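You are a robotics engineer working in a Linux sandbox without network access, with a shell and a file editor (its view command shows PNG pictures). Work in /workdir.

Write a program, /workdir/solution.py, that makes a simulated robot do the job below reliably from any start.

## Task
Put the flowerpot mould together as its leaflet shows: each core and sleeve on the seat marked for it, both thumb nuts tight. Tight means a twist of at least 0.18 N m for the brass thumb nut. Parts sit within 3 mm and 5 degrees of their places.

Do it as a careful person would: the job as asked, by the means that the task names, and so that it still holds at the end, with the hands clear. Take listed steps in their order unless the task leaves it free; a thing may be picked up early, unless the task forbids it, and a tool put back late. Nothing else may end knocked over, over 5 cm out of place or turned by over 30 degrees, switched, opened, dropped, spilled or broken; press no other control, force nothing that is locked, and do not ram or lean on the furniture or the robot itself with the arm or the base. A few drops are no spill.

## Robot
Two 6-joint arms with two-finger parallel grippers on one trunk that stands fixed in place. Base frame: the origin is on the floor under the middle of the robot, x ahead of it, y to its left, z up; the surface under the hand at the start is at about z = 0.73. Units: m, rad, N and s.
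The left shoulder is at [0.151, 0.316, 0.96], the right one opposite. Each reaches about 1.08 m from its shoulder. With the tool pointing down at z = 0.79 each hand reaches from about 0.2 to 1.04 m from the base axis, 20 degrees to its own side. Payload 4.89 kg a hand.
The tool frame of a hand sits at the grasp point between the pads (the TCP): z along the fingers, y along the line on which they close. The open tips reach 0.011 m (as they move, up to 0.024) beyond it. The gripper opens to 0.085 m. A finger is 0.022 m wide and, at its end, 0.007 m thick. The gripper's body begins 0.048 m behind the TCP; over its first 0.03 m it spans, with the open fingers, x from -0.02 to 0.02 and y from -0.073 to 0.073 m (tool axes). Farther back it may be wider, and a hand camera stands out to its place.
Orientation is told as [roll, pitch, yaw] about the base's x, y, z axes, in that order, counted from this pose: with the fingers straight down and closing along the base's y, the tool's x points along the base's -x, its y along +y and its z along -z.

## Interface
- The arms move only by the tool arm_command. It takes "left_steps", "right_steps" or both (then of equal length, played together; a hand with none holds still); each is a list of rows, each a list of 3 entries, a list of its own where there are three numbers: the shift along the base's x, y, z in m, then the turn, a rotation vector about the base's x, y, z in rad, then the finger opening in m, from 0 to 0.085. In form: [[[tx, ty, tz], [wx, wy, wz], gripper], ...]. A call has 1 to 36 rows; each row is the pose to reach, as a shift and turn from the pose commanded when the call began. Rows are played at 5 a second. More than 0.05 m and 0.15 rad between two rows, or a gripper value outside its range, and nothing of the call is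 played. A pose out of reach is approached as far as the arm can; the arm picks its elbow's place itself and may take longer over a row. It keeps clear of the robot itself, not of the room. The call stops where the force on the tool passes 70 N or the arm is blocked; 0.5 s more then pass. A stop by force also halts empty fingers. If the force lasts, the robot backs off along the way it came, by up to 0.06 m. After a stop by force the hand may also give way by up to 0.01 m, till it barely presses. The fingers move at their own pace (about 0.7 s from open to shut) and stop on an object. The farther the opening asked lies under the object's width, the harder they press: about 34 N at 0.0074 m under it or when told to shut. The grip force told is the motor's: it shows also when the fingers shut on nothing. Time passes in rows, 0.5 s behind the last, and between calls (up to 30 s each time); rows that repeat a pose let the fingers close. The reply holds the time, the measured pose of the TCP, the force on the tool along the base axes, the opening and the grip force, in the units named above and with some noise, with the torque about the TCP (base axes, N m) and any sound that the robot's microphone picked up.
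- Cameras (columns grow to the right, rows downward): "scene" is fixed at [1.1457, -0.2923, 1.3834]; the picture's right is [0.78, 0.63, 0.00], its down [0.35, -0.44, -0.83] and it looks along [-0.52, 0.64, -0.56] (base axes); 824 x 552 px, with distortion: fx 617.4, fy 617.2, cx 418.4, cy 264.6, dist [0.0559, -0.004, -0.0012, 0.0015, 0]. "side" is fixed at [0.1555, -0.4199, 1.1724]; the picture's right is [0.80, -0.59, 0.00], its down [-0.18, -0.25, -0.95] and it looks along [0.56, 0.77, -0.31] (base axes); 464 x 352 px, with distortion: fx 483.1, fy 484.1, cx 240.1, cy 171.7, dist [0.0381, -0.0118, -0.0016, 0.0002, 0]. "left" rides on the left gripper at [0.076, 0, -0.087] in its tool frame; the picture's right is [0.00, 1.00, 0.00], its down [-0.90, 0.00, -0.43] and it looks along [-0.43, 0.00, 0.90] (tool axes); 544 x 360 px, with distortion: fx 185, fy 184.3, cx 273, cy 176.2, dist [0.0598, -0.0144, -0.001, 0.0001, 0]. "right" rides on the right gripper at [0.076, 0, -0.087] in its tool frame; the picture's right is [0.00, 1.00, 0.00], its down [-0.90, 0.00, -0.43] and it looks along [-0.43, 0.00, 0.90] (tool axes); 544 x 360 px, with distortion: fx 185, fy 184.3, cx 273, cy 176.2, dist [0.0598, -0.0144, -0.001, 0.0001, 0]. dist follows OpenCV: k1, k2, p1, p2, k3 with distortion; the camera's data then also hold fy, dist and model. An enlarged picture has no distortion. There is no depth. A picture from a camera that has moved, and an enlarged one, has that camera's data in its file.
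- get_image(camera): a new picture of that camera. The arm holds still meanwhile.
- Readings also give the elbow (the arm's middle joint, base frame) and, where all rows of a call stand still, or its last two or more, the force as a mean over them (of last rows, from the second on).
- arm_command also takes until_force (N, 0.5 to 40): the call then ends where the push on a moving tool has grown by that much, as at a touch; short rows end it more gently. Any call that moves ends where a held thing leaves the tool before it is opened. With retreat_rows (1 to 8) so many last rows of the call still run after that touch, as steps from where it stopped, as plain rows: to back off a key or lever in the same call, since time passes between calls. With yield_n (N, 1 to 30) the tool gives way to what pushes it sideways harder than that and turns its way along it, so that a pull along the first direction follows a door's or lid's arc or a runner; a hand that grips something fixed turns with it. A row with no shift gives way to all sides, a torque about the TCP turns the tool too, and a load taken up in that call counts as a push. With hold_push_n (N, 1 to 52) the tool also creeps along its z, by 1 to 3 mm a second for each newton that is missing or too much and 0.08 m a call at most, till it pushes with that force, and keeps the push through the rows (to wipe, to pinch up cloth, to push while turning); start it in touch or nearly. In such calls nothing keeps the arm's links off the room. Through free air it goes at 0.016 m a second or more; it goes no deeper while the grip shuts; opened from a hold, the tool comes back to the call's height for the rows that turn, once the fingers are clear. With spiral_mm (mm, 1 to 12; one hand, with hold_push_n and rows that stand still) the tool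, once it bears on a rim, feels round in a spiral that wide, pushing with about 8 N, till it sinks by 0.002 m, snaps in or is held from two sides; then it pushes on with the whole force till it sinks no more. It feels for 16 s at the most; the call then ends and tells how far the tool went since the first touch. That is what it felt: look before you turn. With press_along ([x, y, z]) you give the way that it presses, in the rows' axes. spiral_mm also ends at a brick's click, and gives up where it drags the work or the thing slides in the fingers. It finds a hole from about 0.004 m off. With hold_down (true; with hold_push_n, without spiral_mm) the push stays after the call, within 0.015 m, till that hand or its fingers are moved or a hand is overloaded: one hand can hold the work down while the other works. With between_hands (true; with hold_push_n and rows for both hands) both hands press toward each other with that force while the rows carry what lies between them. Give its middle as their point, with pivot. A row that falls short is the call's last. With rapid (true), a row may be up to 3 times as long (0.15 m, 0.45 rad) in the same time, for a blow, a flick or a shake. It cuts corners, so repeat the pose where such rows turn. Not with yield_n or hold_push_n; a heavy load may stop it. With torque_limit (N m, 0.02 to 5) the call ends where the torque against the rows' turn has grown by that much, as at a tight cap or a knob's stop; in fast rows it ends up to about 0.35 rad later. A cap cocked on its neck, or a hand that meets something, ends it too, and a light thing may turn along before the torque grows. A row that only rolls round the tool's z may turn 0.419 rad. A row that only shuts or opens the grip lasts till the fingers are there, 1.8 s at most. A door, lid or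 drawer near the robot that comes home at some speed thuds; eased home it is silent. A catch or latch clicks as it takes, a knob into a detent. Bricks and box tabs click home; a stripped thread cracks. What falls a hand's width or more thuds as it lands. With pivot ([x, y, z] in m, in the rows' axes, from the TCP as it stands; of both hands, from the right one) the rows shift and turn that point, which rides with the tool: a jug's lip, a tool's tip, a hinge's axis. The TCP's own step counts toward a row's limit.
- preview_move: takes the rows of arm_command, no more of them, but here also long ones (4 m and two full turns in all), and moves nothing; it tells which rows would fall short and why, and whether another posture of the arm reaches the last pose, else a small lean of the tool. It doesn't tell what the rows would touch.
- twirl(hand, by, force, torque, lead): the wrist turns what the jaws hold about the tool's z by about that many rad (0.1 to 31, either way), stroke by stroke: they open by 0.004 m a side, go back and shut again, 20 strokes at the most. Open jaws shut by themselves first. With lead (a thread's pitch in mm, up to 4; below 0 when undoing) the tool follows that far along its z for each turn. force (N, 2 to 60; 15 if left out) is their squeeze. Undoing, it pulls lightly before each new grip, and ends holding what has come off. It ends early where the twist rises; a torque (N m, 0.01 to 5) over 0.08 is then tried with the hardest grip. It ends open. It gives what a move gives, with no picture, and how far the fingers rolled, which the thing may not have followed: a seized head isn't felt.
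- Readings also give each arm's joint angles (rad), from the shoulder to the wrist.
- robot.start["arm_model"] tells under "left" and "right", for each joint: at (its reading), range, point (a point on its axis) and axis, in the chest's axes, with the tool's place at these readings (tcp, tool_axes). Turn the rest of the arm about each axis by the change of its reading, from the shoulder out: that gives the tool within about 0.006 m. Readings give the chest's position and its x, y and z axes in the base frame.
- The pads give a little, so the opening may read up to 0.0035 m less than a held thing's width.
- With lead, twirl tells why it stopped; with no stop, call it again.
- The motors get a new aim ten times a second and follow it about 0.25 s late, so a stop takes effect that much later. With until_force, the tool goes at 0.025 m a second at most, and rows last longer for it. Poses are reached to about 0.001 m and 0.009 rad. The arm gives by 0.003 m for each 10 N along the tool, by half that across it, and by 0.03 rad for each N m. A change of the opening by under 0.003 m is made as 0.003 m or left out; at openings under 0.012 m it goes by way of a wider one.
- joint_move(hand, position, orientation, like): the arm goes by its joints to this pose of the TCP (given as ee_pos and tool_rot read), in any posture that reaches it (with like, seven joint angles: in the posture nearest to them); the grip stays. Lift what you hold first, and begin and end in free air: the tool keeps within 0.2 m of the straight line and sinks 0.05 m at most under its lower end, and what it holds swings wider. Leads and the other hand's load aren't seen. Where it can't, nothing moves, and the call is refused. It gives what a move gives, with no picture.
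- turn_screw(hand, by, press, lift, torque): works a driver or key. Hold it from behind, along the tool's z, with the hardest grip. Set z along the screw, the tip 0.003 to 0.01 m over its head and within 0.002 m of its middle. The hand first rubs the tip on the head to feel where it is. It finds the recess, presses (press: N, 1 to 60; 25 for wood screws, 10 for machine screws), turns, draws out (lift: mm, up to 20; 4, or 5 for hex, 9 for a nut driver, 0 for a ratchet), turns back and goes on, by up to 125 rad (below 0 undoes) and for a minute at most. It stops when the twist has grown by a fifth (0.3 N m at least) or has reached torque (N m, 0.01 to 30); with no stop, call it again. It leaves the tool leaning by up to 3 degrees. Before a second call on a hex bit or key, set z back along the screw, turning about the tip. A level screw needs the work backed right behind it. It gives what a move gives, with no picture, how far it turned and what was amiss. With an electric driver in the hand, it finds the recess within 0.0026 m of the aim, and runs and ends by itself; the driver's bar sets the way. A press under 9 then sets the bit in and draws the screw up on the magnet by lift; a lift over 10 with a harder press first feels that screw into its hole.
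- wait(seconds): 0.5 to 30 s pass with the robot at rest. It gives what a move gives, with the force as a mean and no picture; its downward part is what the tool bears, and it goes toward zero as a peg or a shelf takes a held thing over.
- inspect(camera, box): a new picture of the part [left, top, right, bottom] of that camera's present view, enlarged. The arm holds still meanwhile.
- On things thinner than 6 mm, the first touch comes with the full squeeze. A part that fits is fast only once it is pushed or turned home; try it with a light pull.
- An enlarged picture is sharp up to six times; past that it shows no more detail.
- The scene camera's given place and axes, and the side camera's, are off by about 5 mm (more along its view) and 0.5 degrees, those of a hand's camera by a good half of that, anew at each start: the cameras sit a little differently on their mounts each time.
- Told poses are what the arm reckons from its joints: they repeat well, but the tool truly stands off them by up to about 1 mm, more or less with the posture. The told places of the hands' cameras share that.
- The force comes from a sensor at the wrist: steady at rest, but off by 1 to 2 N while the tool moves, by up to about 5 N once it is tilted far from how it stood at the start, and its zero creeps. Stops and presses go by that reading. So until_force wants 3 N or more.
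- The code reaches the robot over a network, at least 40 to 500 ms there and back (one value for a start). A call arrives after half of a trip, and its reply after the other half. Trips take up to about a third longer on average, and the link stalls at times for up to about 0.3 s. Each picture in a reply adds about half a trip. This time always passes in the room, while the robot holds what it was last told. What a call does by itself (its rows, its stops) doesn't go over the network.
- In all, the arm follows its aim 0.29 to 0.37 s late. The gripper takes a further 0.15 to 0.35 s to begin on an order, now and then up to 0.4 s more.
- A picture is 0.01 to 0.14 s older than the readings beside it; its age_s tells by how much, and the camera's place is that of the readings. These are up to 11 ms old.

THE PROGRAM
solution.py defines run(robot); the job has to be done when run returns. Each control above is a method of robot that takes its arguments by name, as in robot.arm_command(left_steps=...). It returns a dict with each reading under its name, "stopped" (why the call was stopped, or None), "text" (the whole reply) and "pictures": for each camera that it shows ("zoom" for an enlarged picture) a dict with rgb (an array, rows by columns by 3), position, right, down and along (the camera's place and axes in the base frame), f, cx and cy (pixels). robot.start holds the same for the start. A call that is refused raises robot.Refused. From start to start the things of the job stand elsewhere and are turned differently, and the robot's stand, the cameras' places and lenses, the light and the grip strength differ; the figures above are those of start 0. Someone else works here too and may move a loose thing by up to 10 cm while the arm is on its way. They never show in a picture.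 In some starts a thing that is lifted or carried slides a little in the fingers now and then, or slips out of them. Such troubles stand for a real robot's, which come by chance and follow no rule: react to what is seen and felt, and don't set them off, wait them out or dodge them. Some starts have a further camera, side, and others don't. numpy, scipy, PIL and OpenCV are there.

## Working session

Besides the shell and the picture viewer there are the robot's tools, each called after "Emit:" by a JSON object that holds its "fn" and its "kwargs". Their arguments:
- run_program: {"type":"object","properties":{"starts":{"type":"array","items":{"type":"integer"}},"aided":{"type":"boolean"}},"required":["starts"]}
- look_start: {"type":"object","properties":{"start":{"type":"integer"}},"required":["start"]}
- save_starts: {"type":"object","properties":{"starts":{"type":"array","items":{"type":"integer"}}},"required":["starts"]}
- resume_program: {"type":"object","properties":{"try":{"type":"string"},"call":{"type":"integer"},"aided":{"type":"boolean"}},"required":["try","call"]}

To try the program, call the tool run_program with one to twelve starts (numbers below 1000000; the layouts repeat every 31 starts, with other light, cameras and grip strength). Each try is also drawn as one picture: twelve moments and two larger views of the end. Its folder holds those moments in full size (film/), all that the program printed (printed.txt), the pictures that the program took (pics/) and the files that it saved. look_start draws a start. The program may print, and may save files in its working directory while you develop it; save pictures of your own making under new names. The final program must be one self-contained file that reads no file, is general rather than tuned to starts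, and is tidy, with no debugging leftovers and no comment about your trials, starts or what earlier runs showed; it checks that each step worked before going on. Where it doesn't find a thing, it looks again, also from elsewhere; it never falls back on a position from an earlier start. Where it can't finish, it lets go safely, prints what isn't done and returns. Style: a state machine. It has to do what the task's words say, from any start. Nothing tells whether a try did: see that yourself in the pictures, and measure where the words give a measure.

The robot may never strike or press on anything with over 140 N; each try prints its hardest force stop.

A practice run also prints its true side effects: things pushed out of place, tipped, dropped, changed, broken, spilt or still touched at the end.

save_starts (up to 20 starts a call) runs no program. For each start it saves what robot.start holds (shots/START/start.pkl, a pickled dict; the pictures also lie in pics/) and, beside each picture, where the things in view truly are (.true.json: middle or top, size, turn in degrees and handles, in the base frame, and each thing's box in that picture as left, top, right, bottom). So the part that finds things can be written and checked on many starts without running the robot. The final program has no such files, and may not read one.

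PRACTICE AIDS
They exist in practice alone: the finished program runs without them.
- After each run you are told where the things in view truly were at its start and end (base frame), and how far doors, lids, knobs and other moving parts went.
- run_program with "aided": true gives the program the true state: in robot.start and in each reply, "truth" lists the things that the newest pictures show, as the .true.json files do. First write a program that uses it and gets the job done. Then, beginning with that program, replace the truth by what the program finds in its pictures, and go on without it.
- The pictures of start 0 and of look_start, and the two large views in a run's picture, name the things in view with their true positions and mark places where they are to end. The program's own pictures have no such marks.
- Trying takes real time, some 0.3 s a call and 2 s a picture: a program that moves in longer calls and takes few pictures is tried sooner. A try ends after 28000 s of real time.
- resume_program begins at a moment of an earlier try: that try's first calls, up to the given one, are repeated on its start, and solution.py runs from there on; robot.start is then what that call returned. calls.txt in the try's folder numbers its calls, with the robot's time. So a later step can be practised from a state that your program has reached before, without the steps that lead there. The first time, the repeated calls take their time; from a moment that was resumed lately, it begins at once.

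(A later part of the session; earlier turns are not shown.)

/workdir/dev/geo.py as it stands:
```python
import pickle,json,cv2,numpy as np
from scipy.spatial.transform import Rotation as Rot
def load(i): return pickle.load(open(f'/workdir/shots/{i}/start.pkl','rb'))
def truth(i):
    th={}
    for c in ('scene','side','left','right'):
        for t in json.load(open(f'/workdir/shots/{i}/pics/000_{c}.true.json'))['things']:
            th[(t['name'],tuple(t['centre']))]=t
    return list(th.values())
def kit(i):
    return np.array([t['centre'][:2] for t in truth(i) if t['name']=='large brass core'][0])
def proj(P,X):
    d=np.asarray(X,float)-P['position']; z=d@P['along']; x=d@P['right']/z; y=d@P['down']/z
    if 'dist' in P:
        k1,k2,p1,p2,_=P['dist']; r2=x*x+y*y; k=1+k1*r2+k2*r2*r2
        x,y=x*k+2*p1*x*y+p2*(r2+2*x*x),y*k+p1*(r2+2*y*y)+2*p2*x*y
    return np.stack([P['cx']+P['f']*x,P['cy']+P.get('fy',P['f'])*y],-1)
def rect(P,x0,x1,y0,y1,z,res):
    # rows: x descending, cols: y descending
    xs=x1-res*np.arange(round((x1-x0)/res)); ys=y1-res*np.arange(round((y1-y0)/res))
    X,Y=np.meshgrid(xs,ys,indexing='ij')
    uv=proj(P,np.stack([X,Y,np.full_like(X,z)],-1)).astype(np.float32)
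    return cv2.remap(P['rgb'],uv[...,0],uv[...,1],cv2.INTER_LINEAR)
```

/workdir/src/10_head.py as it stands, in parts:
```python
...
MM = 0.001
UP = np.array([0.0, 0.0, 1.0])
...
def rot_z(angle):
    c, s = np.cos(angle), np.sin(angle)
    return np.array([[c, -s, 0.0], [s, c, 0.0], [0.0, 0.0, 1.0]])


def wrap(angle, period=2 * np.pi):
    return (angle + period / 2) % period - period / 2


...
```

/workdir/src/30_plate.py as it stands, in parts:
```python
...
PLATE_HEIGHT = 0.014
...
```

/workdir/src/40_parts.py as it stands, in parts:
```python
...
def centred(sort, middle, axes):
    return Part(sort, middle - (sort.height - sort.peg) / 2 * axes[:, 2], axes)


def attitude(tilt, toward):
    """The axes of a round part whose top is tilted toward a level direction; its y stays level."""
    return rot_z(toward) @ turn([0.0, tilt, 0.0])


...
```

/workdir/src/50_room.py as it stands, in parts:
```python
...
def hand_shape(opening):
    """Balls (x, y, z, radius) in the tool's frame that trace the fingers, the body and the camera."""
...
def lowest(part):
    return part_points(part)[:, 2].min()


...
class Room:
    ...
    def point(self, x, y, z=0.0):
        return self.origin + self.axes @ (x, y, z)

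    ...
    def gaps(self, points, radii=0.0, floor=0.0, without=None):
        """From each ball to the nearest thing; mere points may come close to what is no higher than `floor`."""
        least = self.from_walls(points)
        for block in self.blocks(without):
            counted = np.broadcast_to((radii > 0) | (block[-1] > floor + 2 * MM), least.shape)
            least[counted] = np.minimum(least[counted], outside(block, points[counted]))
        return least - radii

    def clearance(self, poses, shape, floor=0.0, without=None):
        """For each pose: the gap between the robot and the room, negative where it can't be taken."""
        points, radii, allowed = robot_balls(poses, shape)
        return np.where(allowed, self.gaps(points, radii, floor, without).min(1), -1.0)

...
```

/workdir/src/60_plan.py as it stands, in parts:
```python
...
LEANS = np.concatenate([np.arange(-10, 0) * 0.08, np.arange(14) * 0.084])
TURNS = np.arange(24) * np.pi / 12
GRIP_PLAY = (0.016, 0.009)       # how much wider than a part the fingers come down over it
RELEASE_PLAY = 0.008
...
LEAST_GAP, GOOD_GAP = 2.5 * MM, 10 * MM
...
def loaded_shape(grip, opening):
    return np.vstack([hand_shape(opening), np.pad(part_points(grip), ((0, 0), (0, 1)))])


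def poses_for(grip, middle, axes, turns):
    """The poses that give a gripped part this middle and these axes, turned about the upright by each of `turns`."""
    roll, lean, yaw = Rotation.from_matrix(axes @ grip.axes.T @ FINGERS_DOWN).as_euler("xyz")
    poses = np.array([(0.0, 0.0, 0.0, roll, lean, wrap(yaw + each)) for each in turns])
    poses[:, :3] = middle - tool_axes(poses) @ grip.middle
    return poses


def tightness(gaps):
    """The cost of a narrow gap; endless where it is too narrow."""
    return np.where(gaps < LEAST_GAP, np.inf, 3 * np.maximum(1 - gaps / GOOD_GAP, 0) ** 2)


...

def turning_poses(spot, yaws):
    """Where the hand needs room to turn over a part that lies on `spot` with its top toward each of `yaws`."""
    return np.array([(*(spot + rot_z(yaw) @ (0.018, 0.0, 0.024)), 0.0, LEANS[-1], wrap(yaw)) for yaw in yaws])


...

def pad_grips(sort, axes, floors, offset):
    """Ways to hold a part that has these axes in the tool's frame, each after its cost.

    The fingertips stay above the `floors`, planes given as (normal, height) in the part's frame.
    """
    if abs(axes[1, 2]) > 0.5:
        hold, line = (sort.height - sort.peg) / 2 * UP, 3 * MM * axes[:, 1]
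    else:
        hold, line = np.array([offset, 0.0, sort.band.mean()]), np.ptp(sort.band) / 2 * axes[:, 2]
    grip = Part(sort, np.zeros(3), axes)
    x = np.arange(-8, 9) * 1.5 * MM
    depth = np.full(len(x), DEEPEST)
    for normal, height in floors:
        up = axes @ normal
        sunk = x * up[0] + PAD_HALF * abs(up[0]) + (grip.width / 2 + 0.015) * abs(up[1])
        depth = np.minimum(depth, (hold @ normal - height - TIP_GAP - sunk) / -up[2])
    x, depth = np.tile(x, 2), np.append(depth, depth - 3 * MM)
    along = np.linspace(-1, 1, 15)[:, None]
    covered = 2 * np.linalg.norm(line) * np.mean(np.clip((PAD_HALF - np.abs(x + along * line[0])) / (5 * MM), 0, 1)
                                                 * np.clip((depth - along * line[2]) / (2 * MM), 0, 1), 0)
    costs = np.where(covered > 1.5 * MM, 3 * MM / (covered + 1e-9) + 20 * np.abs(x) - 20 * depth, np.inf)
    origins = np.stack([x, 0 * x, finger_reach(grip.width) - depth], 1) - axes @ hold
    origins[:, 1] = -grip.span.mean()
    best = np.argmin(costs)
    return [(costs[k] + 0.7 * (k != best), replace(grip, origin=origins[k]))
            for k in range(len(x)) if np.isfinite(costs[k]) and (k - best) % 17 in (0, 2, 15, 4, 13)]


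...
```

```bash
cd /workdir && cat dev/build.sh dev/tail.py dev/lib.py dev/t6.py dev/tr.py dev/exp_drop.py; cat dev/a.out dev/b.out | head -70
```

```text
#!/bin/bash
# build.sh [run-dir call STATE]
cd /workdir; cat src/*.py dev/tail.py > solution.py
if [ -n "$1" ]; then python3 - "$@" <<'PY'
import sys,pickle,base64
S=pickle.load(open(f'runs/{sys.argv[1]}/states.pkl','rb')); k=(int(sys.argv[2]),sys.argv[3])
open('solution.py','a').write(f"\n_RESUME = ({k[0]}, {k[1]!r}, {base64.b64encode(S[k])!r})\n")
PY
fi
python3 -c "import solution" && wc -l solution.py


# ================================================================ development only
import pickle as _pickle, traceback as _traceback, builtins as _builtins, io as _io, base64 as _base64
np.set_printoptions(suppress=True, linewidth=250, precision=1)
_LOG, _SHOTS, _NOW, _STATES = [], [], [0.0, 0], {}
_KINDS = {k.name: k for k in CORES + SLEEVES + (SPACER, NUT, CUP, BAR)}
_RESUME = None

def _log(text):
    _LOG.append(f"{_NOW[0]:.0f} #{_NOW[1]} {text}")

def print(*a):
    _log("** " + " ".join(map(str, a)))
    if not str(a[0]).startswith('not done'): _builtins.print(*[str(x)[:400] for x in a])

def _draw(view, part, name):
    im = np.clip(255 * (view.rgb / 255) ** 0.8, 0, 255).astype(np.uint8)[:, :, ::-1].copy()
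    for u, v in view.project(moved(outline_of(part, view), part.axes, part.origin)[:, :3]):
        if abs(u) < 2000 and abs(v) < 2000: cv2.circle(im, (int(u * 16), int(v * 16)), 16, (255, 0, 255), -1, cv2.LINE_AA, 4)
    cv2.imwrite(name, im)

def debug(tag, *a):
    a = list(a)
    if a and isinstance(a[0], View):
        view, part = a[:2]
        name = f"d{_NOW[1]:03d}_{tag}.jpg"
        _draw(view, part, name)
        _SHOTS.append((_NOW[1], tag, view.mount, part.kind.name, part.origin.copy(), part.axes.copy()))
        a = [f"s{part.support:.2f}"] + a[2:]
    _log(f"{tag} " + " ".join(np.array2string(x, precision=3 if tag in ('plan', 'plate', 'calibrated') else 1) if isinstance(x, np.ndarray) else f"{x:.4g}" if isinstance(x, float) else str(x) for x in a))

_vinit = View.__init__
def _init(self, picture, mount=None):
    _vinit(self, picture, mount); self.mount = mount
View.__init__ = _init

class _Recorder:
    def __init__(s, robot):
        s.robot = robot; s.start = robot.start; s.Refused = robot.Refused; s.log = [('start', {}, robot.start)]
    def __getattr__(s, name):
        def call(**kw):
            r = getattr(s.robot, name)(**kw)
            s.log.append((name, kw, r)); _NOW[0] = r.get('time_s', _NOW[0]); _NOW[1] += 1
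            if r.get('stopped') and 'changed by as much' not in r['stopped']: _log(f"stopped: {r['stopped'].split('; the commanded')[0]}")
            odd = [l for l in r.get('text', '').split('\n') if 'sound' in l or 'heard' in l]
            if odd: _log(' | '.join(odd))
            return r
        return call

class _P(_pickle.Pickler):
    def persistent_id(s, o):
        if isinstance(o, Kind): return ('k', o.name)
        if isinstance(o, _Recorder): return ('r',)
        if isinstance(o, type) and o.__name__ in ('Part', 'Step', 'Room'): return ('c', o.__name__)

def _freeze(job):
    f = _io.BytesIO()
    _P(f).dump(({k: v for k, v in job.__dict__.items() if k != 'hand' and not callable(v) or k == 'robot'},
                {k: v for k, v in job.hand.__dict__.items() if not k.startswith('first')}))
    return f.getvalue()

def _thaw(job, data, rec):
    class U(_pickle.Unpickler):
        def persistent_load(s, p): return _KINDS[p[1]] if p[0] == 'k' else globals()[p[1]] if p[0] == 'c' else rec
    a, b = U(_io.BytesIO(data)).load()
    job.__dict__.update(a); job.hand.__dict__.update(b)

def run(robot):
    if _RESUME:
        r = robot.get_image(camera='left'); robot.start = {**robot.start, **r}
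    rec = _Recorder(robot)
    job = Assembly(rec)
    if _RESUME:
        _thaw(job, _base64.b64decode(_RESUME[2]), rec); _NOW[1] = _RESUME[0] + 1
        job.park = lambda: State[_RESUME[1]]
    for st in State:
        if hasattr(job, st.name.lower()):
            def wrapped(f=getattr(job, st.name.lower()), st=st):
                if st.name in ('CHOOSE', 'RECOVER', 'RETREAT', 'SET_ASIDE', 'TIGHTEN'): _log(f"> {st.name}")
                if st.name == 'LOCATE': _log(f"> LOCATE {job.part.kind.name}")
                _STATES[(_NOW[1], st.name)] = _freeze(job)
                return f()
            setattr(job, st.name.lower(), wrapped)
    try:
        job.run()
    except Exception:
        print(_traceback.format_exc()[-400:]); _log(_traceback.format_exc())
    _builtins.print('left:', sum(s.part is None for s in job.steps))
    open('log.txt', 'w').write('\n'.join(_LOG) + '\n')
    _pickle.dump(rec.log, open('rec.pkl', 'wb')); _pickle.dump(_SHOTS, open('shots.pkl', 'wb')); _pickle.dump(_STATES, open('states.pkl', 'wb'))
import glob,pickle,time,sys,os
exec(''.join(open(f).read() for f in sorted(glob.glob('/workdir/src/[1-7]*.py'))))
np.set_printoptions(suppress=True,linewidth=200,precision=1)
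KINDS={k.name:k for k in CORES+SLEEVES+(SPACER,NUT,CUP,BAR)}
NM={'small brass core':CORES[0],'medium brass core':CORES[1],'large brass core':CORES[2],'yellow mould sleeve':SLEEVES[0],'red mould sleeve':SLEEVES[1],'blue mould sleeve':SLEEVES[2],'white pouring cup':CUP,'black clamp bar':BAR,'steel spacer':SPACER,'brass thumb nut':NUT}
def rec(d): return pickle.load(open(f'/workdir/runs/{d}/rec.pkl','rb'))
def shots(d): return pickle.load(open(f'/workdir/runs/{d}/shots.pkl','rb'))
def pose_at(log,i):
    while 'left_ee_pos' not in log[i][2]: i-=1
    return np.r_[log[i][2]['left_ee_pos'],log[i][2]['left_tool_rot']]
def draw(view,parts,text='',peg=True):
    im=np.clip(255*(view.rgb/255)**0.7,0,255).astype(np.uint8)[:,:,::-1].copy()
    for part in parts:
        for u,v in view.project(moved(outline_of(part,view,peg),part.axes,part.origin)[:,:3]):
            if abs(u)<2000 and abs(v)<2000: cv2.circle(im,(int(u*16),int(v*16)),16,(255,0,255),-1,cv2.LINE_AA,4)
    cv2.putText(im,text,(4,20),0,0.6,(0,255,255),2)
    return im
def sheet(ims,cols=4,w=400,name='/workdir/dev/m.png'):
    ims=[cv2.resize(i,(w,w*i.shape[0]//i.shape[1]),interpolation=cv2.INTER_AREA) for i in ims]
    while len(ims)%cols: ims.append(0*ims[0])
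    cv2.imwrite(name,np.vstack([np.hstack(ims[j:j+cols]) for j in range(0,len(ims),cols)]))
def drops():
    out=[]
    for f in sorted(glob.glob('/workdir/runs/012_*/drops.pkl')):
        for it in pickle.load(open(f,'rb')):
            it['run']=f.split('/')[-2]
            t2=[t for t in it['things2'] if t['name']==it['truth']['name']]
            if t2: it['truth']=min(t2,key=lambda t:np.linalg.norm(np.array(t['centre'])-it['truth']['centre']))
            out.append(it)
    return out
from lib import *
from geo import truth,kit
np.set_printoptions(suppress=True,linewidth=150,precision=3)
STEPS=[(c,(0,y,0)) for c,y in zip(CORES,SEATS)][::-1]+[(c,(0,y,0)) for c,y in zip(SLEEVES,SEATS)]+[(SPACER,(0,y,0)) for y in (STUD_Y,-STUD_Y)]+[(BAR,(0,0,0.034))]+[(NUT,(0,y,0.044)) for y in (STUD_Y,-STUD_Y)]+[(CUP,(0,y,0.044)) for y in SEATS]
ENTRY={SPACER:0.0505,BAR:0.0165,NUT:0.0065,**{s:c.height for s,c in zip(SLEEVES,CORES)}}
def layout(i):
    k=kit(i); room=Room(np.array([k[0]+0.02,k[1]-0.145,0.744,0]))
    for t in truth(i):
        if t['name'] in NM:
            s=NM[t['name']]; room.parts.append(Part(s,np.r_[t['centre'][:2],0.743 if s.peg else 0.73],rot_z(np.radians(t['yaw']) if s is BAR else 0)))
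    room.leaflet=(max(0.235,max(room.local(part_points(p))[:,0].max() for p in room.parts)+0.012),0)
    return room
def handle(room,p,seat,now,verbose=False):
    "returns list of notes, ok, last pose"
    s=p.kind; out=[]
    for n in range(6):
        look=plan_look(room,p.middle,0.22,now)
        if look is None: return out+['NOLOOK'],False,now
        if plan_route(room,now,look,hand_shape(WIDE_OPEN),0.04,False) is None: return out+['NOROUTE look'],False,now
        t0=time.time(); g=plan_grasp(room,p,seat,look); dt=time.time()-t0
        if g is None: return out+[f'NONE t{dt:.0f}'],False,now
        gap=room.clearance(g.pose[None],hand_shape(g.opening),max(lowest(p),room.place(room.support(p.middle))[-1]),p)[0]
        if plan_route(room,look,raised(g.pose,0.06),hand_shape(g.opening),0.04,False) is None: return out+['NOROUTE hover'],False,now
        room.parts.remove(p)
        sp,c=plan_setting(room,g.grip,seat,g.pose) if g.rest is None else plan_parking(room,g.grip,g.rest,g.pose)
        if sp is None: return out+['NOPARK'],False,now
        r=plan_route(room,g.pose,raised(sp,ENTRY.get(s,0.009)*(g.rest is None)+HEADROOM),loaded_shape(g.grip,g.grip.width),0.018,True)
        if r is None: return out+['NOROUTE carry'],False,now
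        hmax=max(lowest(in_base(g.grip,q)) for q in r)-room.table
        if verbose or abs(g.pose[4])>0.35 or gap<0.006 or g.rest is not None or c>1 or dt>2:
            out.append(f"l{g.pose[4]:.2f}>{sp[4]:.2f} g{gap*1000:.0f} c{c:.1f} {'' if g.rest is None else 'R%.1f '%g.rest}{'E ' if abs(g.grip.axes[1,2])>.5 else ''}n{len(r)} h{hmax*1000:.0f} t{dt:.0f}")
        now=raised(sp,0.06); p=squared(in_base(g.grip,sp))
        if g.rest and abs(g.rest-np.pi)>0.1:
            p=centred(s,p.middle,attitude(s.lying_tilt,p.yaw)); p.origin[2]+=room.table-lowest(p); p=squared(p)
        room.parts.append(p)
        if g.rest is None: return out,True,now
    return out+['LOOP'],False,now
if __name__=='__main__':
  for i in (map(int,sys.argv[1:]) if sys.argv[1:] else range(31)):
    room=layout(i); loose=list(room.parts); now=np.array([0.6,0.3,0.9,0,0,0]); res=[]; t0=time.time()
    for s,seat in STEPS:
        p=next(p for p in loose if p.kind is s); loose.remove(p)
        out,ok,now=handle(room,p,room.point(*seat),now,len(sys.argv)==2)
        if out: res.append(s.name[:8]+' '+' , '.join(out))
    print(i,round(time.time()-t0),'; '.join(res),flush=True)
import json,glob
for i in range(31):
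    th={}
    for c in ('scene','side','left','right'):
        for t in json.load(open(f'/workdir/shots/{i}/pics/000_{c}.true.json'))['things']:
            th[(t['name'],tuple(t['centre']))]=t
    out=[]
    ab={'small brass core':'cS','medium brass core':'cM','large brass core':'cL','yellow mould sleeve':'Y','red mould sleeve':'R','blue mould sleeve':'B','white pouring cup':'cup','black clamp bar':'bar','steel spacer':'sp','brass thumb nut':'nut'}
    for (n,c),t in sorted(th.items()):
        if n in ab: out.append(f"{ab[n]}({c[0]*1000:.0f},{c[1]*1000:.0f}"+(f",y{t['yaw']:.0f}" if ab[n] in('bar','cS') else '')+(f",z{t['foot_top_z'][0]}" if ab[n]=='bar' else '')+(f",T{t['tilt']}" if t['tilt'] else '')+")")
    print(i,' '.join(out))


def look2(room, point, distance, now, slant=0.0, side=0.0):
    wanted = turn(slant * np.array([-np.sin(side), np.cos(side), 0.0])) @ UP
    poses = np.array([viewing_pose(point, distance * more, lean, room.yaw + yaw)
                      for more in (1.0, 1.3) for lean in np.arange(-0.45, 0.8, 0.15) for yaw in YAWS[::3]])
    eyes = poses[:, :3] + tool_axes(poses) @ CAMERA - point
    costs = (np.linalg.norm(unit(eyes) - wanted, axis=1) + 0.5 * np.linalg.norm(eyes, axis=1) / distance
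             + 0.08 * np.abs(poses[:, 5] - now[5]))
    costs[room.clearance(poses, hand_shape(WIDE_OPEN)) < GOOD_GAP] = np.inf
    return poses[np.argmin(costs)] if np.isfinite(costs.min()) else None

_TN = {'small core': 'small brass core', 'medium core': 'medium brass core', 'large core': 'large brass core', 'yellow sleeve': 'yellow mould sleeve', 'red sleeve': 'red mould sleeve', 'blue sleeve': 'blue mould sleeve', 'pouring cup': 'white pouring cup', 'clamp bar': 'black clamp bar', 'spacer': 'steel spacer', 'thumb nut': 'brass thumb nut'}

def run(robot):
    rec = _Recorder(robot); job = Assembly(rec); hand = job.hand
    for f in (job.park, job.find_plate, job.calibrate, job.survey): f()
    room = job.room
    rng = np.random.default_rng(int(robot.start['pictures']['left']['rgb'].sum()))
    data, dropped = [], []
    for k in (0, 1, 2, 11, 12, 6, 7, 9, 10, 3, 4, 5, 8):
        step = job.step = job.steps[k]; sort = step.kind
        try:
            cands = [p for p in job.loose(sort) if all(flat_distance(p.origin, q) > 0.015 for q in dropped)]
            if not cands: continue
            job.part = cands[0]; job.grip = None
            if job.locate() is not State.GRASP: continue
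            pick = job.part.origin.copy(); info = {}
            try:
                job.grasp()
                target = pick + rng.uniform(0.15, 1.0) * (job.seat() - pick) + np.append(rng.normal(0, 0.008, 2), 0)
                way = unit(np.append((job.seat() - pick)[:2], 0))
                pose = hand.aim.copy(); pose[:2] += (target - pick)[:2] - 0.03 * way[:2]
                if sort is not BAR and rng.random() < 0.35: pose[4] = rng.uniform(0.5, 1.0)
                shape = np.vstack([hand_shape(2 * sort.radius + 0.02), np.pad(part_points(job.grip), ((0, 0), (0, 1)))])
                pose[2] = room.table + 0.02
                head = rng.choice([0.012, 0.012, 0.012, 0.03, 0.06])
                line = lambda p: np.array([p + np.r_[way * 0.02 * j, 0, 0, 0] for j in range(4)])
                while room.clearance(line(pose), shape).min() < head and pose[2] < 1.0: pose[2] += 0.003
                if pose[2] >= 1.0: pose = raised(hand.aim, 0.02); way = 0 * way
                job.travel(pose)
                info = dict(h=part_points(in_base(job.grip, pose))[:, 2].min() - room.table, lean=pose[4], tilt=in_base(job.grip, pose).tilt)
                hand.asked = 2 * sort.radius + 0.02
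                hand.follow(line(pose)[1:])
            except Trouble as t:
                _log(f'trouble {t}'); info = dict(trouble=str(t))
            job.grip = None; at = hand.pose[:3].copy(); at[2] = room.table
            hand.set_opening(2 * sort.radius + 0.02)
            hand.move(raised(hand.aim, 0.05)); hand.set_opening(WIDE_OPEN)
            job.travel(look2(room, at, 0.36, hand.aim))
            rec.wait(seconds=2)
            r = rec.get_image(camera='left')
            things = r['truth']['things'] if isinstance(r['truth'], dict) else r['truth']
            others = [p for p in room.parts if p.kind is sort]
            mine = [t for t in things if t['name'] == _TN[sort.name] and all(flat_distance(t['centre'], p.origin) > 0.012 for p in others)]
            if not mine:
                _log(f'{sort.name} not seen {info}'); continue
            t = min(mine, key=lambda t: flat_distance(t['centre'], at)); c = np.array(t['centre'])
            _log(f"DROP {sort.name} {info} at {room.local(at)[:2]*1000} -> {room.local(c)*1000} tilt {t['tilt']} yaw {t['yaw']}")
            room.parts.append(Part(sort, np.append(c[:2], t['foot_top_z'][1] - sort.height), rot_z(np.radians(t['yaw'])))); dropped.append(c)
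            item = dict(kind=sort.name, truth=t, things=things, mount=hand.mount, plate=job.plate, info=info, at=at, views=[])
            tile = np.append(c[:2] + rng.uniform(-0.05, 0.05, 2), room.table)
            job.look_round(tile, 0.14 if sort is BAR else 0.08); item['views'].append((len(rec.log) - 1, tile))
            side = rng.uniform(0, 7)
            for slant, turn_by in ((0, 0), (0.55, 0), (0.55, np.pi), (0.55, np.pi / 2)):
                aim = c + rng.normal(0, 0.003, 3)
                job.travel(look2(room, aim, 0.28 if sort is BAR else 0.2, hand.aim, slant, side + turn_by))
                job.look_round(aim - 0.017 * UP, 0.11 if sort is BAR else 0.04); item['views'].append((len(rec.log) - 1, aim))
            r = rec.log[-1][2]['truth']; item['things2'] = r['things'] if isinstance(r, dict) else r
            data.append(item)
        except Exception:
            _log(_traceback.format_exc()[-600:])
            job.grip = None
            try: hand.set_opening(2 * sort.radius + 0.02); hand.move(raised(hand.aim, 0.06))
            except Exception: pass
    for item in data: item['views'] = [(rec.log[i][2]['pictures']['zoom'], p) for i, p in item['views']]
    _pickle.dump(data, open('drops.pkl', 'wb'))
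    open('log.txt', 'w').write('\n'.join(_LOG) + '\n')
    _builtins.print(len(data))
0 14 thumb nu l0.84>0.84 g4 c0.2 R0.0 n5 h12 t3 , l-0.56>-0.56 g11 c0.0 R0.0 n1 h12 t1 , l-0.56>-0.56 g11 c0.0 R0.0 n1 h12 t2 , l-0.56>-0.56 g11 c0.0 R0.0 n1 h12 t1 , l-0.56>-0.56 g11 c0.0 R0.0 n1 h12 t1 , l-0.56>-0.56 g11 c0.0 R0.0 n1 h12 t2 , LOOP
1 10 spacer l-0.40>-0.40 g12 c0.1 n16 h77 t2; thumb nu l-0.40>-0.40 g14 c0.3 R0.0 n7 h12 t1 , l0.42>0.42 g13 c0.0 R0.0 n1 h12 t1 , l0.42>0.42 g13 c0.0 R0.0 n1 h12 t1 , l0.42>0.42 g13 c0.0 R0.0 n1 h12 t1 , l0.42>0.42 g13 c0.0 R0.0 n1 h12 t1 , l0.42>0.42 g13 c0.0 R0.0 n1 h12 t1 , LOOP
2 5 thumb nu l0.25>0.25 g9 c0.2 R0.0 n4 h12 t0 , l0.25>0.25 g11 c0.0 R0.0 n1 h12 t0 , l0.25>0.25 g11 c0.0 R0.0 n1 h12 t0 , l0.25>0.25 g11 c0.0 R0.0 n1 h12 t0 , l0.25>0.25 g11 c0.0 R0.0 n1 h12 t0 , l0.25>0.25 g11 c0.0 R0.0 n1 h12 t0 , LOOP
3 26 spacer l0.00>0.00 g4 c0.3 n13 h77 t3; thumb nu l0.59>0.59 g9 c0.3 R0.0 n8 h12 t2 , l0.42>0.42 g13 c0.0 R0.0 n1 h12 t1 , l0.42>0.42 g13 c0.0 R0.0 n1 h12 t1 , l0.42>0.42 g13 c0.0 R0.0 n1 h12 t1 , l0.42>0.42 g13 c0.0 R0.0 n1 h12 t1 , l0.42>0.42 g13 c0.0 R0.0 n1 h12 t1 , LOOP; thumb nu l0.59>0.59 g12 c0.1 R0.0 n3 h12 t2 , l0.50>0.50 g14 c0.0 R0.0 n1 h12 t2 , l0.50>0.50 g14 c0.0 R0.0 n1 h12 t2 , l0.50>0.50 g14 c0.0 R0.0 n1 h12 t2 , l0.50>0.50 g14 c0.0 R0.0 n1 h12 t2 , l0.50>0.50 g14 c0.0 R0.0 n1 h12 t2 , LOOP
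4 5 spacer l0.00>0.00 g5 c0.2 n11 h77 t1
5 14 yellow s l0.59>0.59 g18 c0.0 n14 h61 t2; thumb nu l0.42>0.42 g14 c0.3 R0.0 n3 h12 t1 , l0.42>0.42 g10 c0.2 R0.0 n1 h12 t1 , l0.42>0.42 g10 c0.2 R0.0 n1 h12 t1 , l0.42>0.42 g10 c0.2 R0.0 n1 h12 t1 , l0.42>0.42 g10 c0.2 R0.0 n1 h12 t1 , l0.42>0.42 g10 c0.2 R0.0 n1 h12 t1 , LOOP; thumb nu l-0.64>-0.64 g12 c0.5 R0.0 n11 h25 t3
6 8 medium c l0.25>0.25 g6 c0.0 n13 h26 t0; red slee l0.42>0.42 g9 c0.0 n17 h48 t1; thumb nu l0.42>0.42 g11 c0.2 R0.0 n5 h12 t1 , l0.34>0.34 g16 c0.0 R0.0 n1 h12 t0 , l0.34>0.34 g16 c0.0 R0.0 n1 h12 t0 , l0.34>0.34 g16 c0.0 R0.0 n1 h12 t0 , l0.34>0.34 g16 c0.0 R0.0 n1 h12 t0 , l0.34>0.34 g16 c0.0 R0.0 n1 h12 t0 , LOOP
7 10 yellow s l0.59>0.59 g18 c0.0 n13 h47 t1; thumb nu l0.50>0.50 g20 c0.0 R0.0 n2 h12 t1 , l0.42>0.42 g16 c0.0 R0.0 n1 h12 t1 , l0.42>0.42 g16 c0.0 R0.0 n1 h12 t1 , l0.42>0.42 g16 c0.0 R0.0 n1 h12 t1 , l0.42>0.42 g16 c0.0 R0.0 n1 h12 t1 , l0.42>0.42 g16 c0.0 R0.0 n1 h12 t1 , LOOP
8 10 spacer l0.00>0.00 g6 c0.3 n11 h77 t1; thumb nu l0.42>0.42 g19 c0.1 R0.0 n2 h12 t1 , l0.34>0.34 g15 c0.1 R0.0 n1 h12 t1 , l0.34>0.34 g15 c0.1 R0.0 n1 h12 t1 , l0.34>0.34 g15 c0.1 R0.0 n1 h12 t1 , l0.34>0.34 g15 c0.1 R0.0 n1 h12 t0 , l0.34>0.34 g15 c0.1 R0.0 n1 h12 t0 , LOOP
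9 14 thumb nu l0.50>0.50 g13 c0.3 R0.0 n7 h12 t2 , l0.50>0.50 g14 c0.0 R0.0 n1 h12 t2 , l0.50>0.50 g14 c0.0 R0.0 n1 h12 t2 , l0.50>0.50 g14 c0.0 R0.0 n1 h12 t2 , l0.50>0.50 g14 c0.0 R0.0 n1 h12 t2 , l0.50>0.50 g14 c0.0 R0.0 n1 h12 t1 , LOOP
10 14 thumb nu l-0.48>-0.48 g12 c0.3 R0.0 n7 h12 t1; thumb nu l0.76>0.76 g9 c0.1 R0.0 n4 h12 t2 , l-0.56>-0.56 g13 c0.0 R0.0 n1 h12 t1 , l-0.56>-0.56 g13 c0.0 R0.0 n1 h12 t1 , l-0.56>-0.56 g13 c0.0 R0.0 n1 h12 t1 , l-0.56>-0.56 g13 c0.0 R0.0 n1 h12 t2 , l-0.56>-0.56 g13 c0.0 R0.0 n1 h12 t1 , LOOP
11 4 thumb nu l0.25>0.25 g10 c0.2 R0.0 n5 h12 t0 , l0.00>0.00 g5 c0.0 n15 h77 t0
12 4 red slee l0.50>0.50 g17 c0.0 n18 h60 t1; thumb nu l0.00>0.00 g6 c0.1 n21 h77 t0
13 8 yellow s l0.50>0.50 g10 c0.0 n13 h54 t1; red slee l0.50>0.50 g21 c0.0 n17 h48 t1; thumb nu l0.08>0.08 g20 c0.0 R0.0 n3 h12 t0 , l0.08>0.08 g17 c0.0 R0.0 n1 h12 t0 , l0.08>0.08 g17 c0.0 R0.0 n1 h12 t0 , l0.08>0.08 g17 c0.0 R0.0 n1 h12 t0 , l0.08>0.08 g17 c0.0 R0.0 n1 h12 t0 , l0.08>0.08 g17 c0.0 R0.0 n1 h12 t0 , LOOP
14 9 thumb nu l0.42>0.42 g11 c0.0 R0.0 n2 h12 t1 , l-0.32>-0.32 g9 c0.1 R0.0 n1 h12 t1 , l-0.32>-0.32 g9 c0.1 R0.0 n1 h12 t1 , l-0.32>-0.32 g9 c0.1 R0.0 n1 h12 t1 , l-0.32>-0.32 g9 c0.1 R0.0 n1 h12 t1 , l-0.32>-0.32 g9 c0.1 R0.0 n1 h12 t1 , LOOP
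15 8 blue sle l0.42>0.42 g13 c0.0 n20 h60 t1; thumb nu l0.17>0.17 g15 c0.0 R0.0 n2 h12 t0 , l0.17>0.17 g17 c0.0 R0.0 n1 h12 t0 , l0.17>0.17 g17 c0.0 R0.0 n1 h12 t0 , l0.17>0.17 g17 c0.0 R0.0 n1 h12 t0 , l0.17>0.17 g17 c0.0 R0.0 n1 h12 t0 , l0.17>0.17 g17 c0.0 R0.0 n1 h12 t0 , LOOP
16 4 red slee l0.42>0.42 g18 c0.0 n17 h48 t1
17 18 thumb nu l0.42>0.42 g9 c0.7 R0.0 n4 h12 t1 , l0.50>0.50 g14 c0.0 R0.0 n1 h12 t1 , l0.50>0.50 g14 c0.0 R0.0 n1 h12 t1 , l0.50>0.50 g14 c0.0 R0.0 n1 h12 t1 , l0.50>0.50 g14 c0.0 R0.0 n1 h12 t1 , l0.50>0.50 g14 c0.0 R0.0 n1 h12 t1 , LOOP; thumb nu l0.50>0.50 g7 c0.4 R0.0 n9 h12 t2 , l-0.24>-0.24 g18 c0.0 R0.0 n1 h12 t0 , l-0.24>-0.24 g18 c0.0 R0.0 n1 h12 t0 , l-0.24>-0.24 g18 c0.0 R0.0 n1 h12 t0 , l-0.24>-0.24 g18 c0.0 R0.0 n1 h12 t0 , l-0.24>-0.24 g18 c0.0 R0.0 n1 h12 t0 , LOOP
18 14 spacer l-0.48>-0.48 g7 c0.3 n15 h77 t4; thumb nu l-0.40>-0.40 g17 c0.3 R0.0 n7 h12 t1 , l0.42>0.42 g13 c0.0 R0.0 n1 h12 t1 , l0.42>0.42 g13 c0.0 R0.0 n1 h12 t1 , l0.42>0.42 g13 c0.0 R0.0 n1 h12 t1 , l0.42>0.42 g13 c0.0 R0.0 n1 h12 t1 , l0.42>0.42 g13 c0.0 R0.0 n1 h12 t1 , LOOP
19 12 red slee l0.00>0.00 g5 c0.6 n21 h48 t2; spacer l0.00>0.00 g3 c0.3 n13 h77 t3; clamp ba l0.76>0.76 g47 c0.0 n15 h77 t4
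20 7 blue sle l-0.56>-0.56 g11 c0.0 n20 h60 t2; thumb nu l0.00>0.00 g3 c0.0 n9 h77 t0
21 14 yellow s l0.59>0.59 g19 c0.0 n14 h45 t1; thumb nu l0.59>0.59 g7 c0.1 R0.0 n4 h12 t2 , l0.50>0.50 g14 c0.0 R0.0 n1 h12 t1 , l0.50>0.50 g14 c0.0 R0.0 n1 h12 t1 , l0.50>0.50 g14 c0.0 R0.0 n1 h12 t1 , l0.50>0.50 g14 c0.0 R0.0 n1 h12 t1 , l0.50>0.50 g14 c0.0 R0.0 n1 h12 t2 , LOOP; thumb nu l0.17>0.17 g9 c0.2 R0.0 n5 h12 t0
22 17 yellow s l0.50>0.50 g12 c0.0 n14 h45 t1; blue sle l0.67>0.67 g12 c0.1 n19 h60 t2; thumb nu l0.25>0.25 g15 c0.1 R0.0 n4 h12 t0; thumb nu l0.50>0.50 g8 c0.2 R0.0 n6 h12 t1 , l0.50>0.50 g17 c0.0 R0.0 n1 h12 t1 , l0.50>0.50 g17 c0.0 R0.0 n1 h12 t1 , l0.50>0.50 g17 c0.0 R0.0 n1 h12 t2 , l0.50>0.50 g17 c0.0 R0.0 n1 h12 t1 , l0.50>0.50 g17 c0.0 R0.0 n1 h12 t1 , LOOP
23 12 thumb nu l0.00>0.00 g6 c0.2 n13 h77 t0; thumb nu l0.34>0.34 g7 c0.1 R0.0 n3 h12 t2 , l-0.32>-0.32 g11 c0.0 R0.0 n1 h12 t1 , l-0.32>-0.32 g11 c0.0 R0.0 n1 h12 t1 , l-0.32>-0.32 g11 c0.0 R0.0 n1 h12 t1 , l-0.32>-0.32 g11 c0.0 R0.0 n1 h12 t0 , l-0.32>-0.32 g11 c0.0 R0.0 n1 h12 t0 , LOOP
24 12 red slee l0.59>0.59 g9 c0.0 n17 h48 t1; thumb nu l-0.24>-0.24 g16 c0.2 R0.0 n5 h12 t0; thumb nu l0.59>0.59 g10 c0.3 R0.0 n7 h12 t2 , l0.50>0.50 g17 c0.0 R0.0 n1 h12 t1 , l0.50>0.50 g17 c0.0 R0.0 n1 h12 t1 , l0.50>0.50 g17 c0.0 R0.0 n1 h12 t1 , l0.50>0.50 g17 c0.0 R0.0 n1 h12 t1 , l0.50>0.50 g17 c0.0 R0.0 n1 h12 t1 , LOOP
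25 18 clamp ba l0.00>0.00 g10 c0.4 R0.0 n12 h25 t6; thumb nu l0.42>0.42 g12 c0.3 R0.0 n3 h12 t1 , l0.50>0.50 g14 c0.0 R0.0 n1 h12 t2 , l0.50>0.50 g14 c0.0 R0.0 n1 h12 t2 , l0.50>0.50 g14 c0.0 R0.0 n1 h12 t1 , l0.50>0.50 g14 c0.0 R0.0 n1 h12 t1 , l0.50>0.50 g14 c0.0 R0.0 n1 h12 t1 , LOOP
26 9 thumb nu l0.17>0.17 g8 c0.2 R0.0 n5 h12 t0; thumb nu l0.50>0.50 g10 c0.4 R0.0 n8 h12 t1 , l-0.32>-0.32 g11 c0.0 R0.0 n1 h12 t0 , l-0.32>-0.32 g11 c0.0 R0.0 n1 h12 t0 , l-0.32>-0.32 g11 c0.0 R0.0 n1 h12 t0 , l-0.32>-0.32 g11 c0.0 R0.0 n1 h12 t0 , l-0.32>-0.32 g11 c0.0 R0.0 n1 h12 t0 , LOOP
27 16 large co l0.25>0.25 g6 c0.0 n14 h60 t0; spacer l0.08>0.08 g3 c0.2 n15 h77 t2; thumb nu l0.00>0.00 g4 c0.0 n11 h77 t0; thumb nu l0.59>0.59 g8 c0.2 R0.0 n6 h12 t2 , l-0.56>-0.56 g14 c0.0 R0.0 n1 h12 t1 , l-0.56>-0.56 g14 c0.0 R0.0 n1 h12 t1 , l-0.56>-0.56 g14 c0.0 R0.0 n1 h12 t1 , l-0.56>-0.56 g14 c0.0 R0.0 n1 h12 t2 , l-0.56>-0.56 g14 c0.0 R0.0 n1 h12 t2 , LOOP
28 11 large co l0.25>0.25 g5 c0.0 n14 h51 t0; yellow s l-0.40>-0.40 g4 c0.0 n18 h45 t3; red slee l0.42>0.42 g13 c0.0 n16 h48 t1
29 6 
30 6 yellow s l0.59>0.59 g18 c0.0 n16 h45 t2
```

```bash
cd /workdir && python3 - <<'E'
import re
p='src/60_plan.py'; s=open(p).read()
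a=s.index('def turning_poses'); b=s.index('def pad_grips')
s=s[:a]+'''def regrip_poses(spot, tilt, yaws):
    """Where the hand needs room to take a part from `spot`: from straight above, or leaning to turn it over."""
    ahead, height, lean = (0.018, 0.024, LEANS[-1]) if tilt else (0.0, 0.024, 0.0)
    return np.array([(*(spot + rot_z(yaw) @ (ahead, 0.0, height)), 0.0, lean, wrap(yaw)) for yaw in yaws])


def plan_parking(room, grip, tilt, now, without=None):
    """The best pose for resting a gripped part at a tilt on a free spot of the table, and its cost."""
    sort, axes = grip.kind, attitude(tilt, room.yaw)
    spots = np.array([room.point(x, y, -PLATE_HEIGHT)
                      for x in np.arange(-0.22, 0.22, 0.02) for y in np.arange(-0.2, 0.21, 0.02)])
    free = room.gaps(spots, floor=room.table, without=without)
    costs = 3 * np.linalg.norm((spots - now[:3])[:, :2], axis=1) + 30 * np.maximum(0.06 - free, 0)
    costs[free < sort.radius + GOOD_GAP] = np.inf
    if not tilt:
        over = np.vstack([regrip_poses(spot, 0.0, [0.0]) for spot in spots])
        costs += tightness(room.clearance(over, np.zeros((0, 4))) - GOOD_GAP)
    rise = -lowest(centred(sort, np.zeros(3), axes)) * UP
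    loaded, empty = loaded_shape(grip, grip.width + RELEASE_PLAY), hand_shape(2 * sort.radius + GRIP_PLAY[0])
    best, least = None, np.inf
    for k in np.argsort(costs)[:120]:
        if costs[k] + 0.4 >= least:
            break
        poses = poses_for(grip, spots[k] + rise, axes, TURNS)
        later = tightness(room.clearance(regrip_poses(spots[k], tilt, room.yaw + TURNS), empty, room.table, without)
                          - 2 * MM)
        total = (costs[k] + 0.1 * np.abs(poses[:, 5] - now[5]) + (later if tilt else later.min())
                 + tightness(room.clearance(poses, loaded, room.table, without)))
        if total.min() < least:
            best, least = poses[np.argmin(total)], total.min()
    return best, least


'''+s[b:]
open(p,'w').write(s)
E
sed -i 's/hand_shape(WIDE_OPEN),0.04,False/hand_shape(WIDE_OPEN),0.03,False/; s/hand_shape(g.opening),0.04,False/hand_shape(g.opening),0.03,False/' dev/t6.py
cd dev; (python3 t6.py $(seq 0 15) > a.out 2>&1 &); python3 t6.py $(seq 16 30) > b.out 2>&1; sleep 25; cat a.out b.out | cut -c1-260; grep -h "def distance" -A12 src_v1/50*
```

```text
0 10 thumb nu l0.84>0.84 g4 c0.6 R0.0 n13 h12 t5
1 9 spacer l-0.40>-0.40 g12 c0.1 n16 h77 t3; thumb nu l-0.40>-0.40 g14 c0.5 R0.0 n10 h25 t2
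2 4 thumb nu l0.25>0.25 g9 c0.3 R0.0 n6 h20 t1
3 14 spacer l0.00>0.00 g4 c0.3 n13 h77 t3; thumb nu l0.59>0.59 g9 c0.5 R0.0 n11 h25 t3; thumb nu l0.59>0.59 g12 c0.5 R0.0 n11 h12 t3
4 5 spacer l0.00>0.00 g5 c0.2 n11 h77 t1
5 10 yellow s l0.59>0.59 g18 c0.0 n14 h61 t2; thumb nu l0.42>0.42 g14 c0.4 R0.0 n8 h12 t1; thumb nu l0.67>0.67 g10 c0.5 R0.0 n11 h25 t2
6 7 medium c l0.25>0.25 g6 c0.0 n13 h26 t0; red slee l0.42>0.42 g9 c0.0 n17 h48 t1; thumb nu l0.42>0.42 g11 c0.4 R0.0 n9 h23 t1
7 9 yellow s l0.59>0.59 g18 c0.0 n13 h47 t2; thumb nu l0.50>0.50 g20 c0.4 R0.0 n9 h12 t2
8 7 spacer l0.00>0.00 g6 c0.3 n11 h77 t1; thumb nu l0.42>0.42 g19 c0.3 R0.0 n8 h12 t1
9 7 thumb nu l0.50>0.50 g13 c0.5 R0.0 n10 h25 t2
10 11 thumb nu l0.50>0.50 g12 c0.3 R0.0 n8 h13 t2; thumb nu l0.76>0.76 g9 c0.5 R0.0 n11 h12 t4
11 6 thumb nu l0.25>0.25 g10 c0.2 R0.0 n6 h12 t1
12 6 red slee l0.50>0.50 g17 c0.0 n18 h60 t1; thumb nu l0.00>0.00 g6 c0.1 n21 h77 t0
13 8 yellow s l0.50>0.50 g10 c0.0 n13 h54 t1; red slee l0.50>0.50 g21 c0.0 n17 h48 t2; thumb nu l0.08>0.08 g20 c0.1 R0.0 n3 h12 t0
14 7 thumb nu l-0.32>-0.32 g7 c0.3 R0.0 n7 h12 t1
15 7 blue sle l0.42>0.42 g13 c0.0 n20 h60 t1; thumb nu l0.17>0.17 g15 c0.2 R0.0 n5 h12 t0
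16 5 red slee l0.42>0.42 g18 c0.0 n17 h48 t1
17 9 thumb nu l0.42>0.42 g9 c0.4 R0.0 n9 h25 t1; thumb nu l0.50>0.50 g7 c0.5 R0.0 n11 h25 t2
18 11 spacer l-0.48>-0.48 g7 c0.3 n15 h77 t5; thumb nu l-0.40>-0.40 g17 c0.5 R0.0 n10 h25 t2
19 15 red slee l0.00>0.00 g5 c0.6 n21 h48 t2; spacer l0.00>0.00 g3 c0.3 n13 h77 t4; clamp ba l0.76>0.76 g47 c0.0 n15 h77 t5
20 8 blue sle l-0.56>-0.56 g11 c0.0 n20 h60 t2; thumb nu l0.00>0.00 g3 c0.0 n9 h77 t0
21 10 yellow s l0.59>0.59 g19 c0.0 n14 h45 t2; thumb nu l0.59>0.59 g7 c0.5 R0.0 n11 h24 t3; thumb nu l0.17>0.17 g9 c0.2 R0.0 n6 h12 t0
22 13 yellow s l0.50>0.50 g12 c0.0 n14 h45 t2; blue sle l0.67>0.67 g12 c0.1 n19 h60 t3; thumb nu l0.25>0.25 g15 c0.2 R0.0 n5 h12 t1; thumb nu l0.50>0.50 g8 c0.5 R0.0 n11 h23 t2
23 6 thumb nu l0.00>0.00 g6 c0.2 n13 h77 t0; thumb nu l0.34>0.34 g7 c0.3 R0.0 n7 h18 t1
24 10 red slee l0.59>0.59 g9 c0.0 n17 h48 t2; thumb nu l-0.24>-0.24 g16 c0.2 R0.0 n5 h12 t0; thumb nu l0.59>0.59 g10 c0.5 R0.0 n13 h25 t3
25 16 clamp ba l0.00>0.00 g10 c0.4 R0.0 n12 h25 t9; thumb nu l0.42>0.42 g12 c0.4 R0.0 n8 h23 t1
26 8 thumb nu l0.17>0.17 g8 c0.2 R0.0 n6 h12 t0; thumb nu l0.50>0.50 g10 c0.5 R0.0 n13 h18 t2
27 10 large co l0.25>0.25 g6 c0.0 n14 h60 t1; spacer l0.08>0.08 g3 c0.2 n15 h77 t2; thumb nu l0.00>0.00 g4 c0.0 n11 h77 t0; thumb nu l0.59>0.59 g8 c0.5 R0.0 n10 h25 t3
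28 11 large co l0.25>0.25 g5 c0.0 n14 h51 t1; yellow s l-0.40>-0.40 g4 c0.0 n18 h45 t4; red slee l0.42>0.42 g13 c0.0 n16 h48 t1
29 5 
30 6 yellow s l0.59>0.59 g18 c0.0 n16 h45 t2
    def distance(self, points, without=None, floor=0.0, headroom=0.0):
        """From each point to the nearest thing that stands out above `floor`.

        All but the wall and the leaflet count as larger by `headroom`.
        """
        x, y, z = np.moveaxis(self.local(points), -1, 0)
        before = (self.leaflet[0] + self.leaflet[1] * y - x) / np.hypot(1.0, self.leaflet[1])
        least = np.minimum(WALL_Y - y, before * np.cos(LEAFLET_SLOPE) + (z + PLATE_HEIGHT) * np.sin(LEAFLET_SLOPE))
        blocks = [(*self.point(x, y)[:2], self.yaw, *size, self.origin[2] + top)
                  for x, y, *size, top in SUPPORTS + STUDS + OTHER_KIT]
        for block in blocks + [part_block(part) for part in self.parts if part is not without]:
            if block[-1] > floor + 2 * MM:
                least = np.minimum(least, np.maximum(beside(block, points), points[..., 2] - block[-1]) - headroom)
```

```bash
cd /workdir && ls runs | tail -30; cat dev/t7.py dev/t8.py; grep -h " grip s" runs/011_*/log.txt | awk '{print $4}' | sort | uniq -c | head -30
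```

```text
002_start1
004_start1
005_start1
006_start1
007_start0
007_start10
007_start2
007_start3
007_start5
007_start9
008_start4
009_start16
009_start4
010_start4
011_start0
011_start1
011_start19
011_start22
011_start25
011_start29
011_start3
011_start5
012_start11
012_start13
012_start17
012_start2
012_start20
012_start27
012_start4
012_start7
from lib import *
D=drops()
def axis_err(part,t): return np.degrees(part.tilt)-t['tilt'] if part.kind is not SPACER else min(abs(np.degrees(part.tilt)-t['tilt']),abs(180-np.degrees(part.tilt)-t['tilt']))
def free_of(it):
    c=np.array(it['truth']['centre'])
    oth=[(np.array(t['centre']),NM[t['name']]) for t in it['things']+it['things2'] if t['name'] in NM and NM[t['name']] is not BAR and np.linalg.norm(np.array(t['centre'])-c)>0.012]
    return lambda p: np.all([np.linalg.norm((p-o)[...,:2],axis=-1)>k.radius+0.004 for o,k in oth]+[p[...,2]>0.733],0)
if __name__=='__main__':
  res=[]; ims=[]
  for i,it in enumerate(D):
    if sys.argv[1:] and str(i) not in sys.argv[1:]: continue
    sort=KINDS[it['kind']]; t=it['truth']; c=np.array(t['centre'])
    if sort is BAR or (t['tilt']==0 and not sys.argv[1:] and sort is not NUT): continue
    views=[View(p,it['mount']) for p,_ in it['views'][2:5]]
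    p=measure(views,sort,np.r_[it['views'][1][1][:2],0.755],free_of(it))
    e=(p.middle-c)*1000; ok=np.abs(e).max()<2.5 and abs(axis_err(p,t))<3
    x=''
    if sort is NUT or sort in SLEEVES:
        twin=polish(views,Part(sort, p.at(sort.band.sum()), p.axes @ turn([0.0, np.pi, 0.0])),[(0.8,0.6)]); x=f'b{bore_support(views,p):.2f}/{bore_support(views,twin):.2f}'
    print(f"{i} {it['kind'][:7]} {t['tilt']} s{p.support:.2f} c{np.mean([colour_share(v,p) for v in views]):.1f} {x}",'' if ok else f'BAD {e} {axis_err(p,t):.1f}',end=' | ' if len(res)%3<2 else '\n')
    res.append((i,p.origin,p.axes))
    if not ok or p.support<0.6: ims+=[draw(v,[p],str(i))[40:320,132:412] for v in views]
  pickle.dump(res,open('t7.pkl','wb'))
  if ims: sheet(ims[:24],6,260)
from t7 import *
n=0
for i,it in enumerate(D):
    if sys.argv[1:] and str(i) not in sys.argv[1:]: continue
    sort=KINDS[it['kind']]; t=it['truth']; c=np.array(t['centre'])
    if sort is BAR: continue
    pic,tile=it['views'][0]; v=View(pic,it['mount']); t0=time.time()
    F=spot(v,sort,np.r_[tile[:2],0.746],0.07,free_of(it))
    good=[p for p in F if np.linalg.norm(cast(v,p.middle,c[2])-c)<0.009]; bad=[p for p in F if p not in good]
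    f=lambda p:f'{p.support:.2f}/{colour_share(v,p):.1f}'
    print(f"{i} {it['kind'][:7]} {t['tilt']}",f(best_of(good)) if good else 'MISS','x',' '.join(f(p) for p in sorted(bad,key=lambda p:-p.support)[:2]),end=' | ' if n%3<2 else '\n'); n+=1
print(time.time()-t0)
      1 s0.65
      2 s0.73
      1 s0.75
      1 s0.78
      2 s0.79
      1 s0.80
      1 s0.81
      6 s0.82
      6 s0.83
      4 s0.84
      6 s0.85
      3 s0.86
      4 s0.87
      5 s0.88
      2 s0.89
      3 s0.90
      2 s0.91
      2 s0.92
      1 s0.93
      1 s0.94
      1 s0.95
      1 s0.96
```

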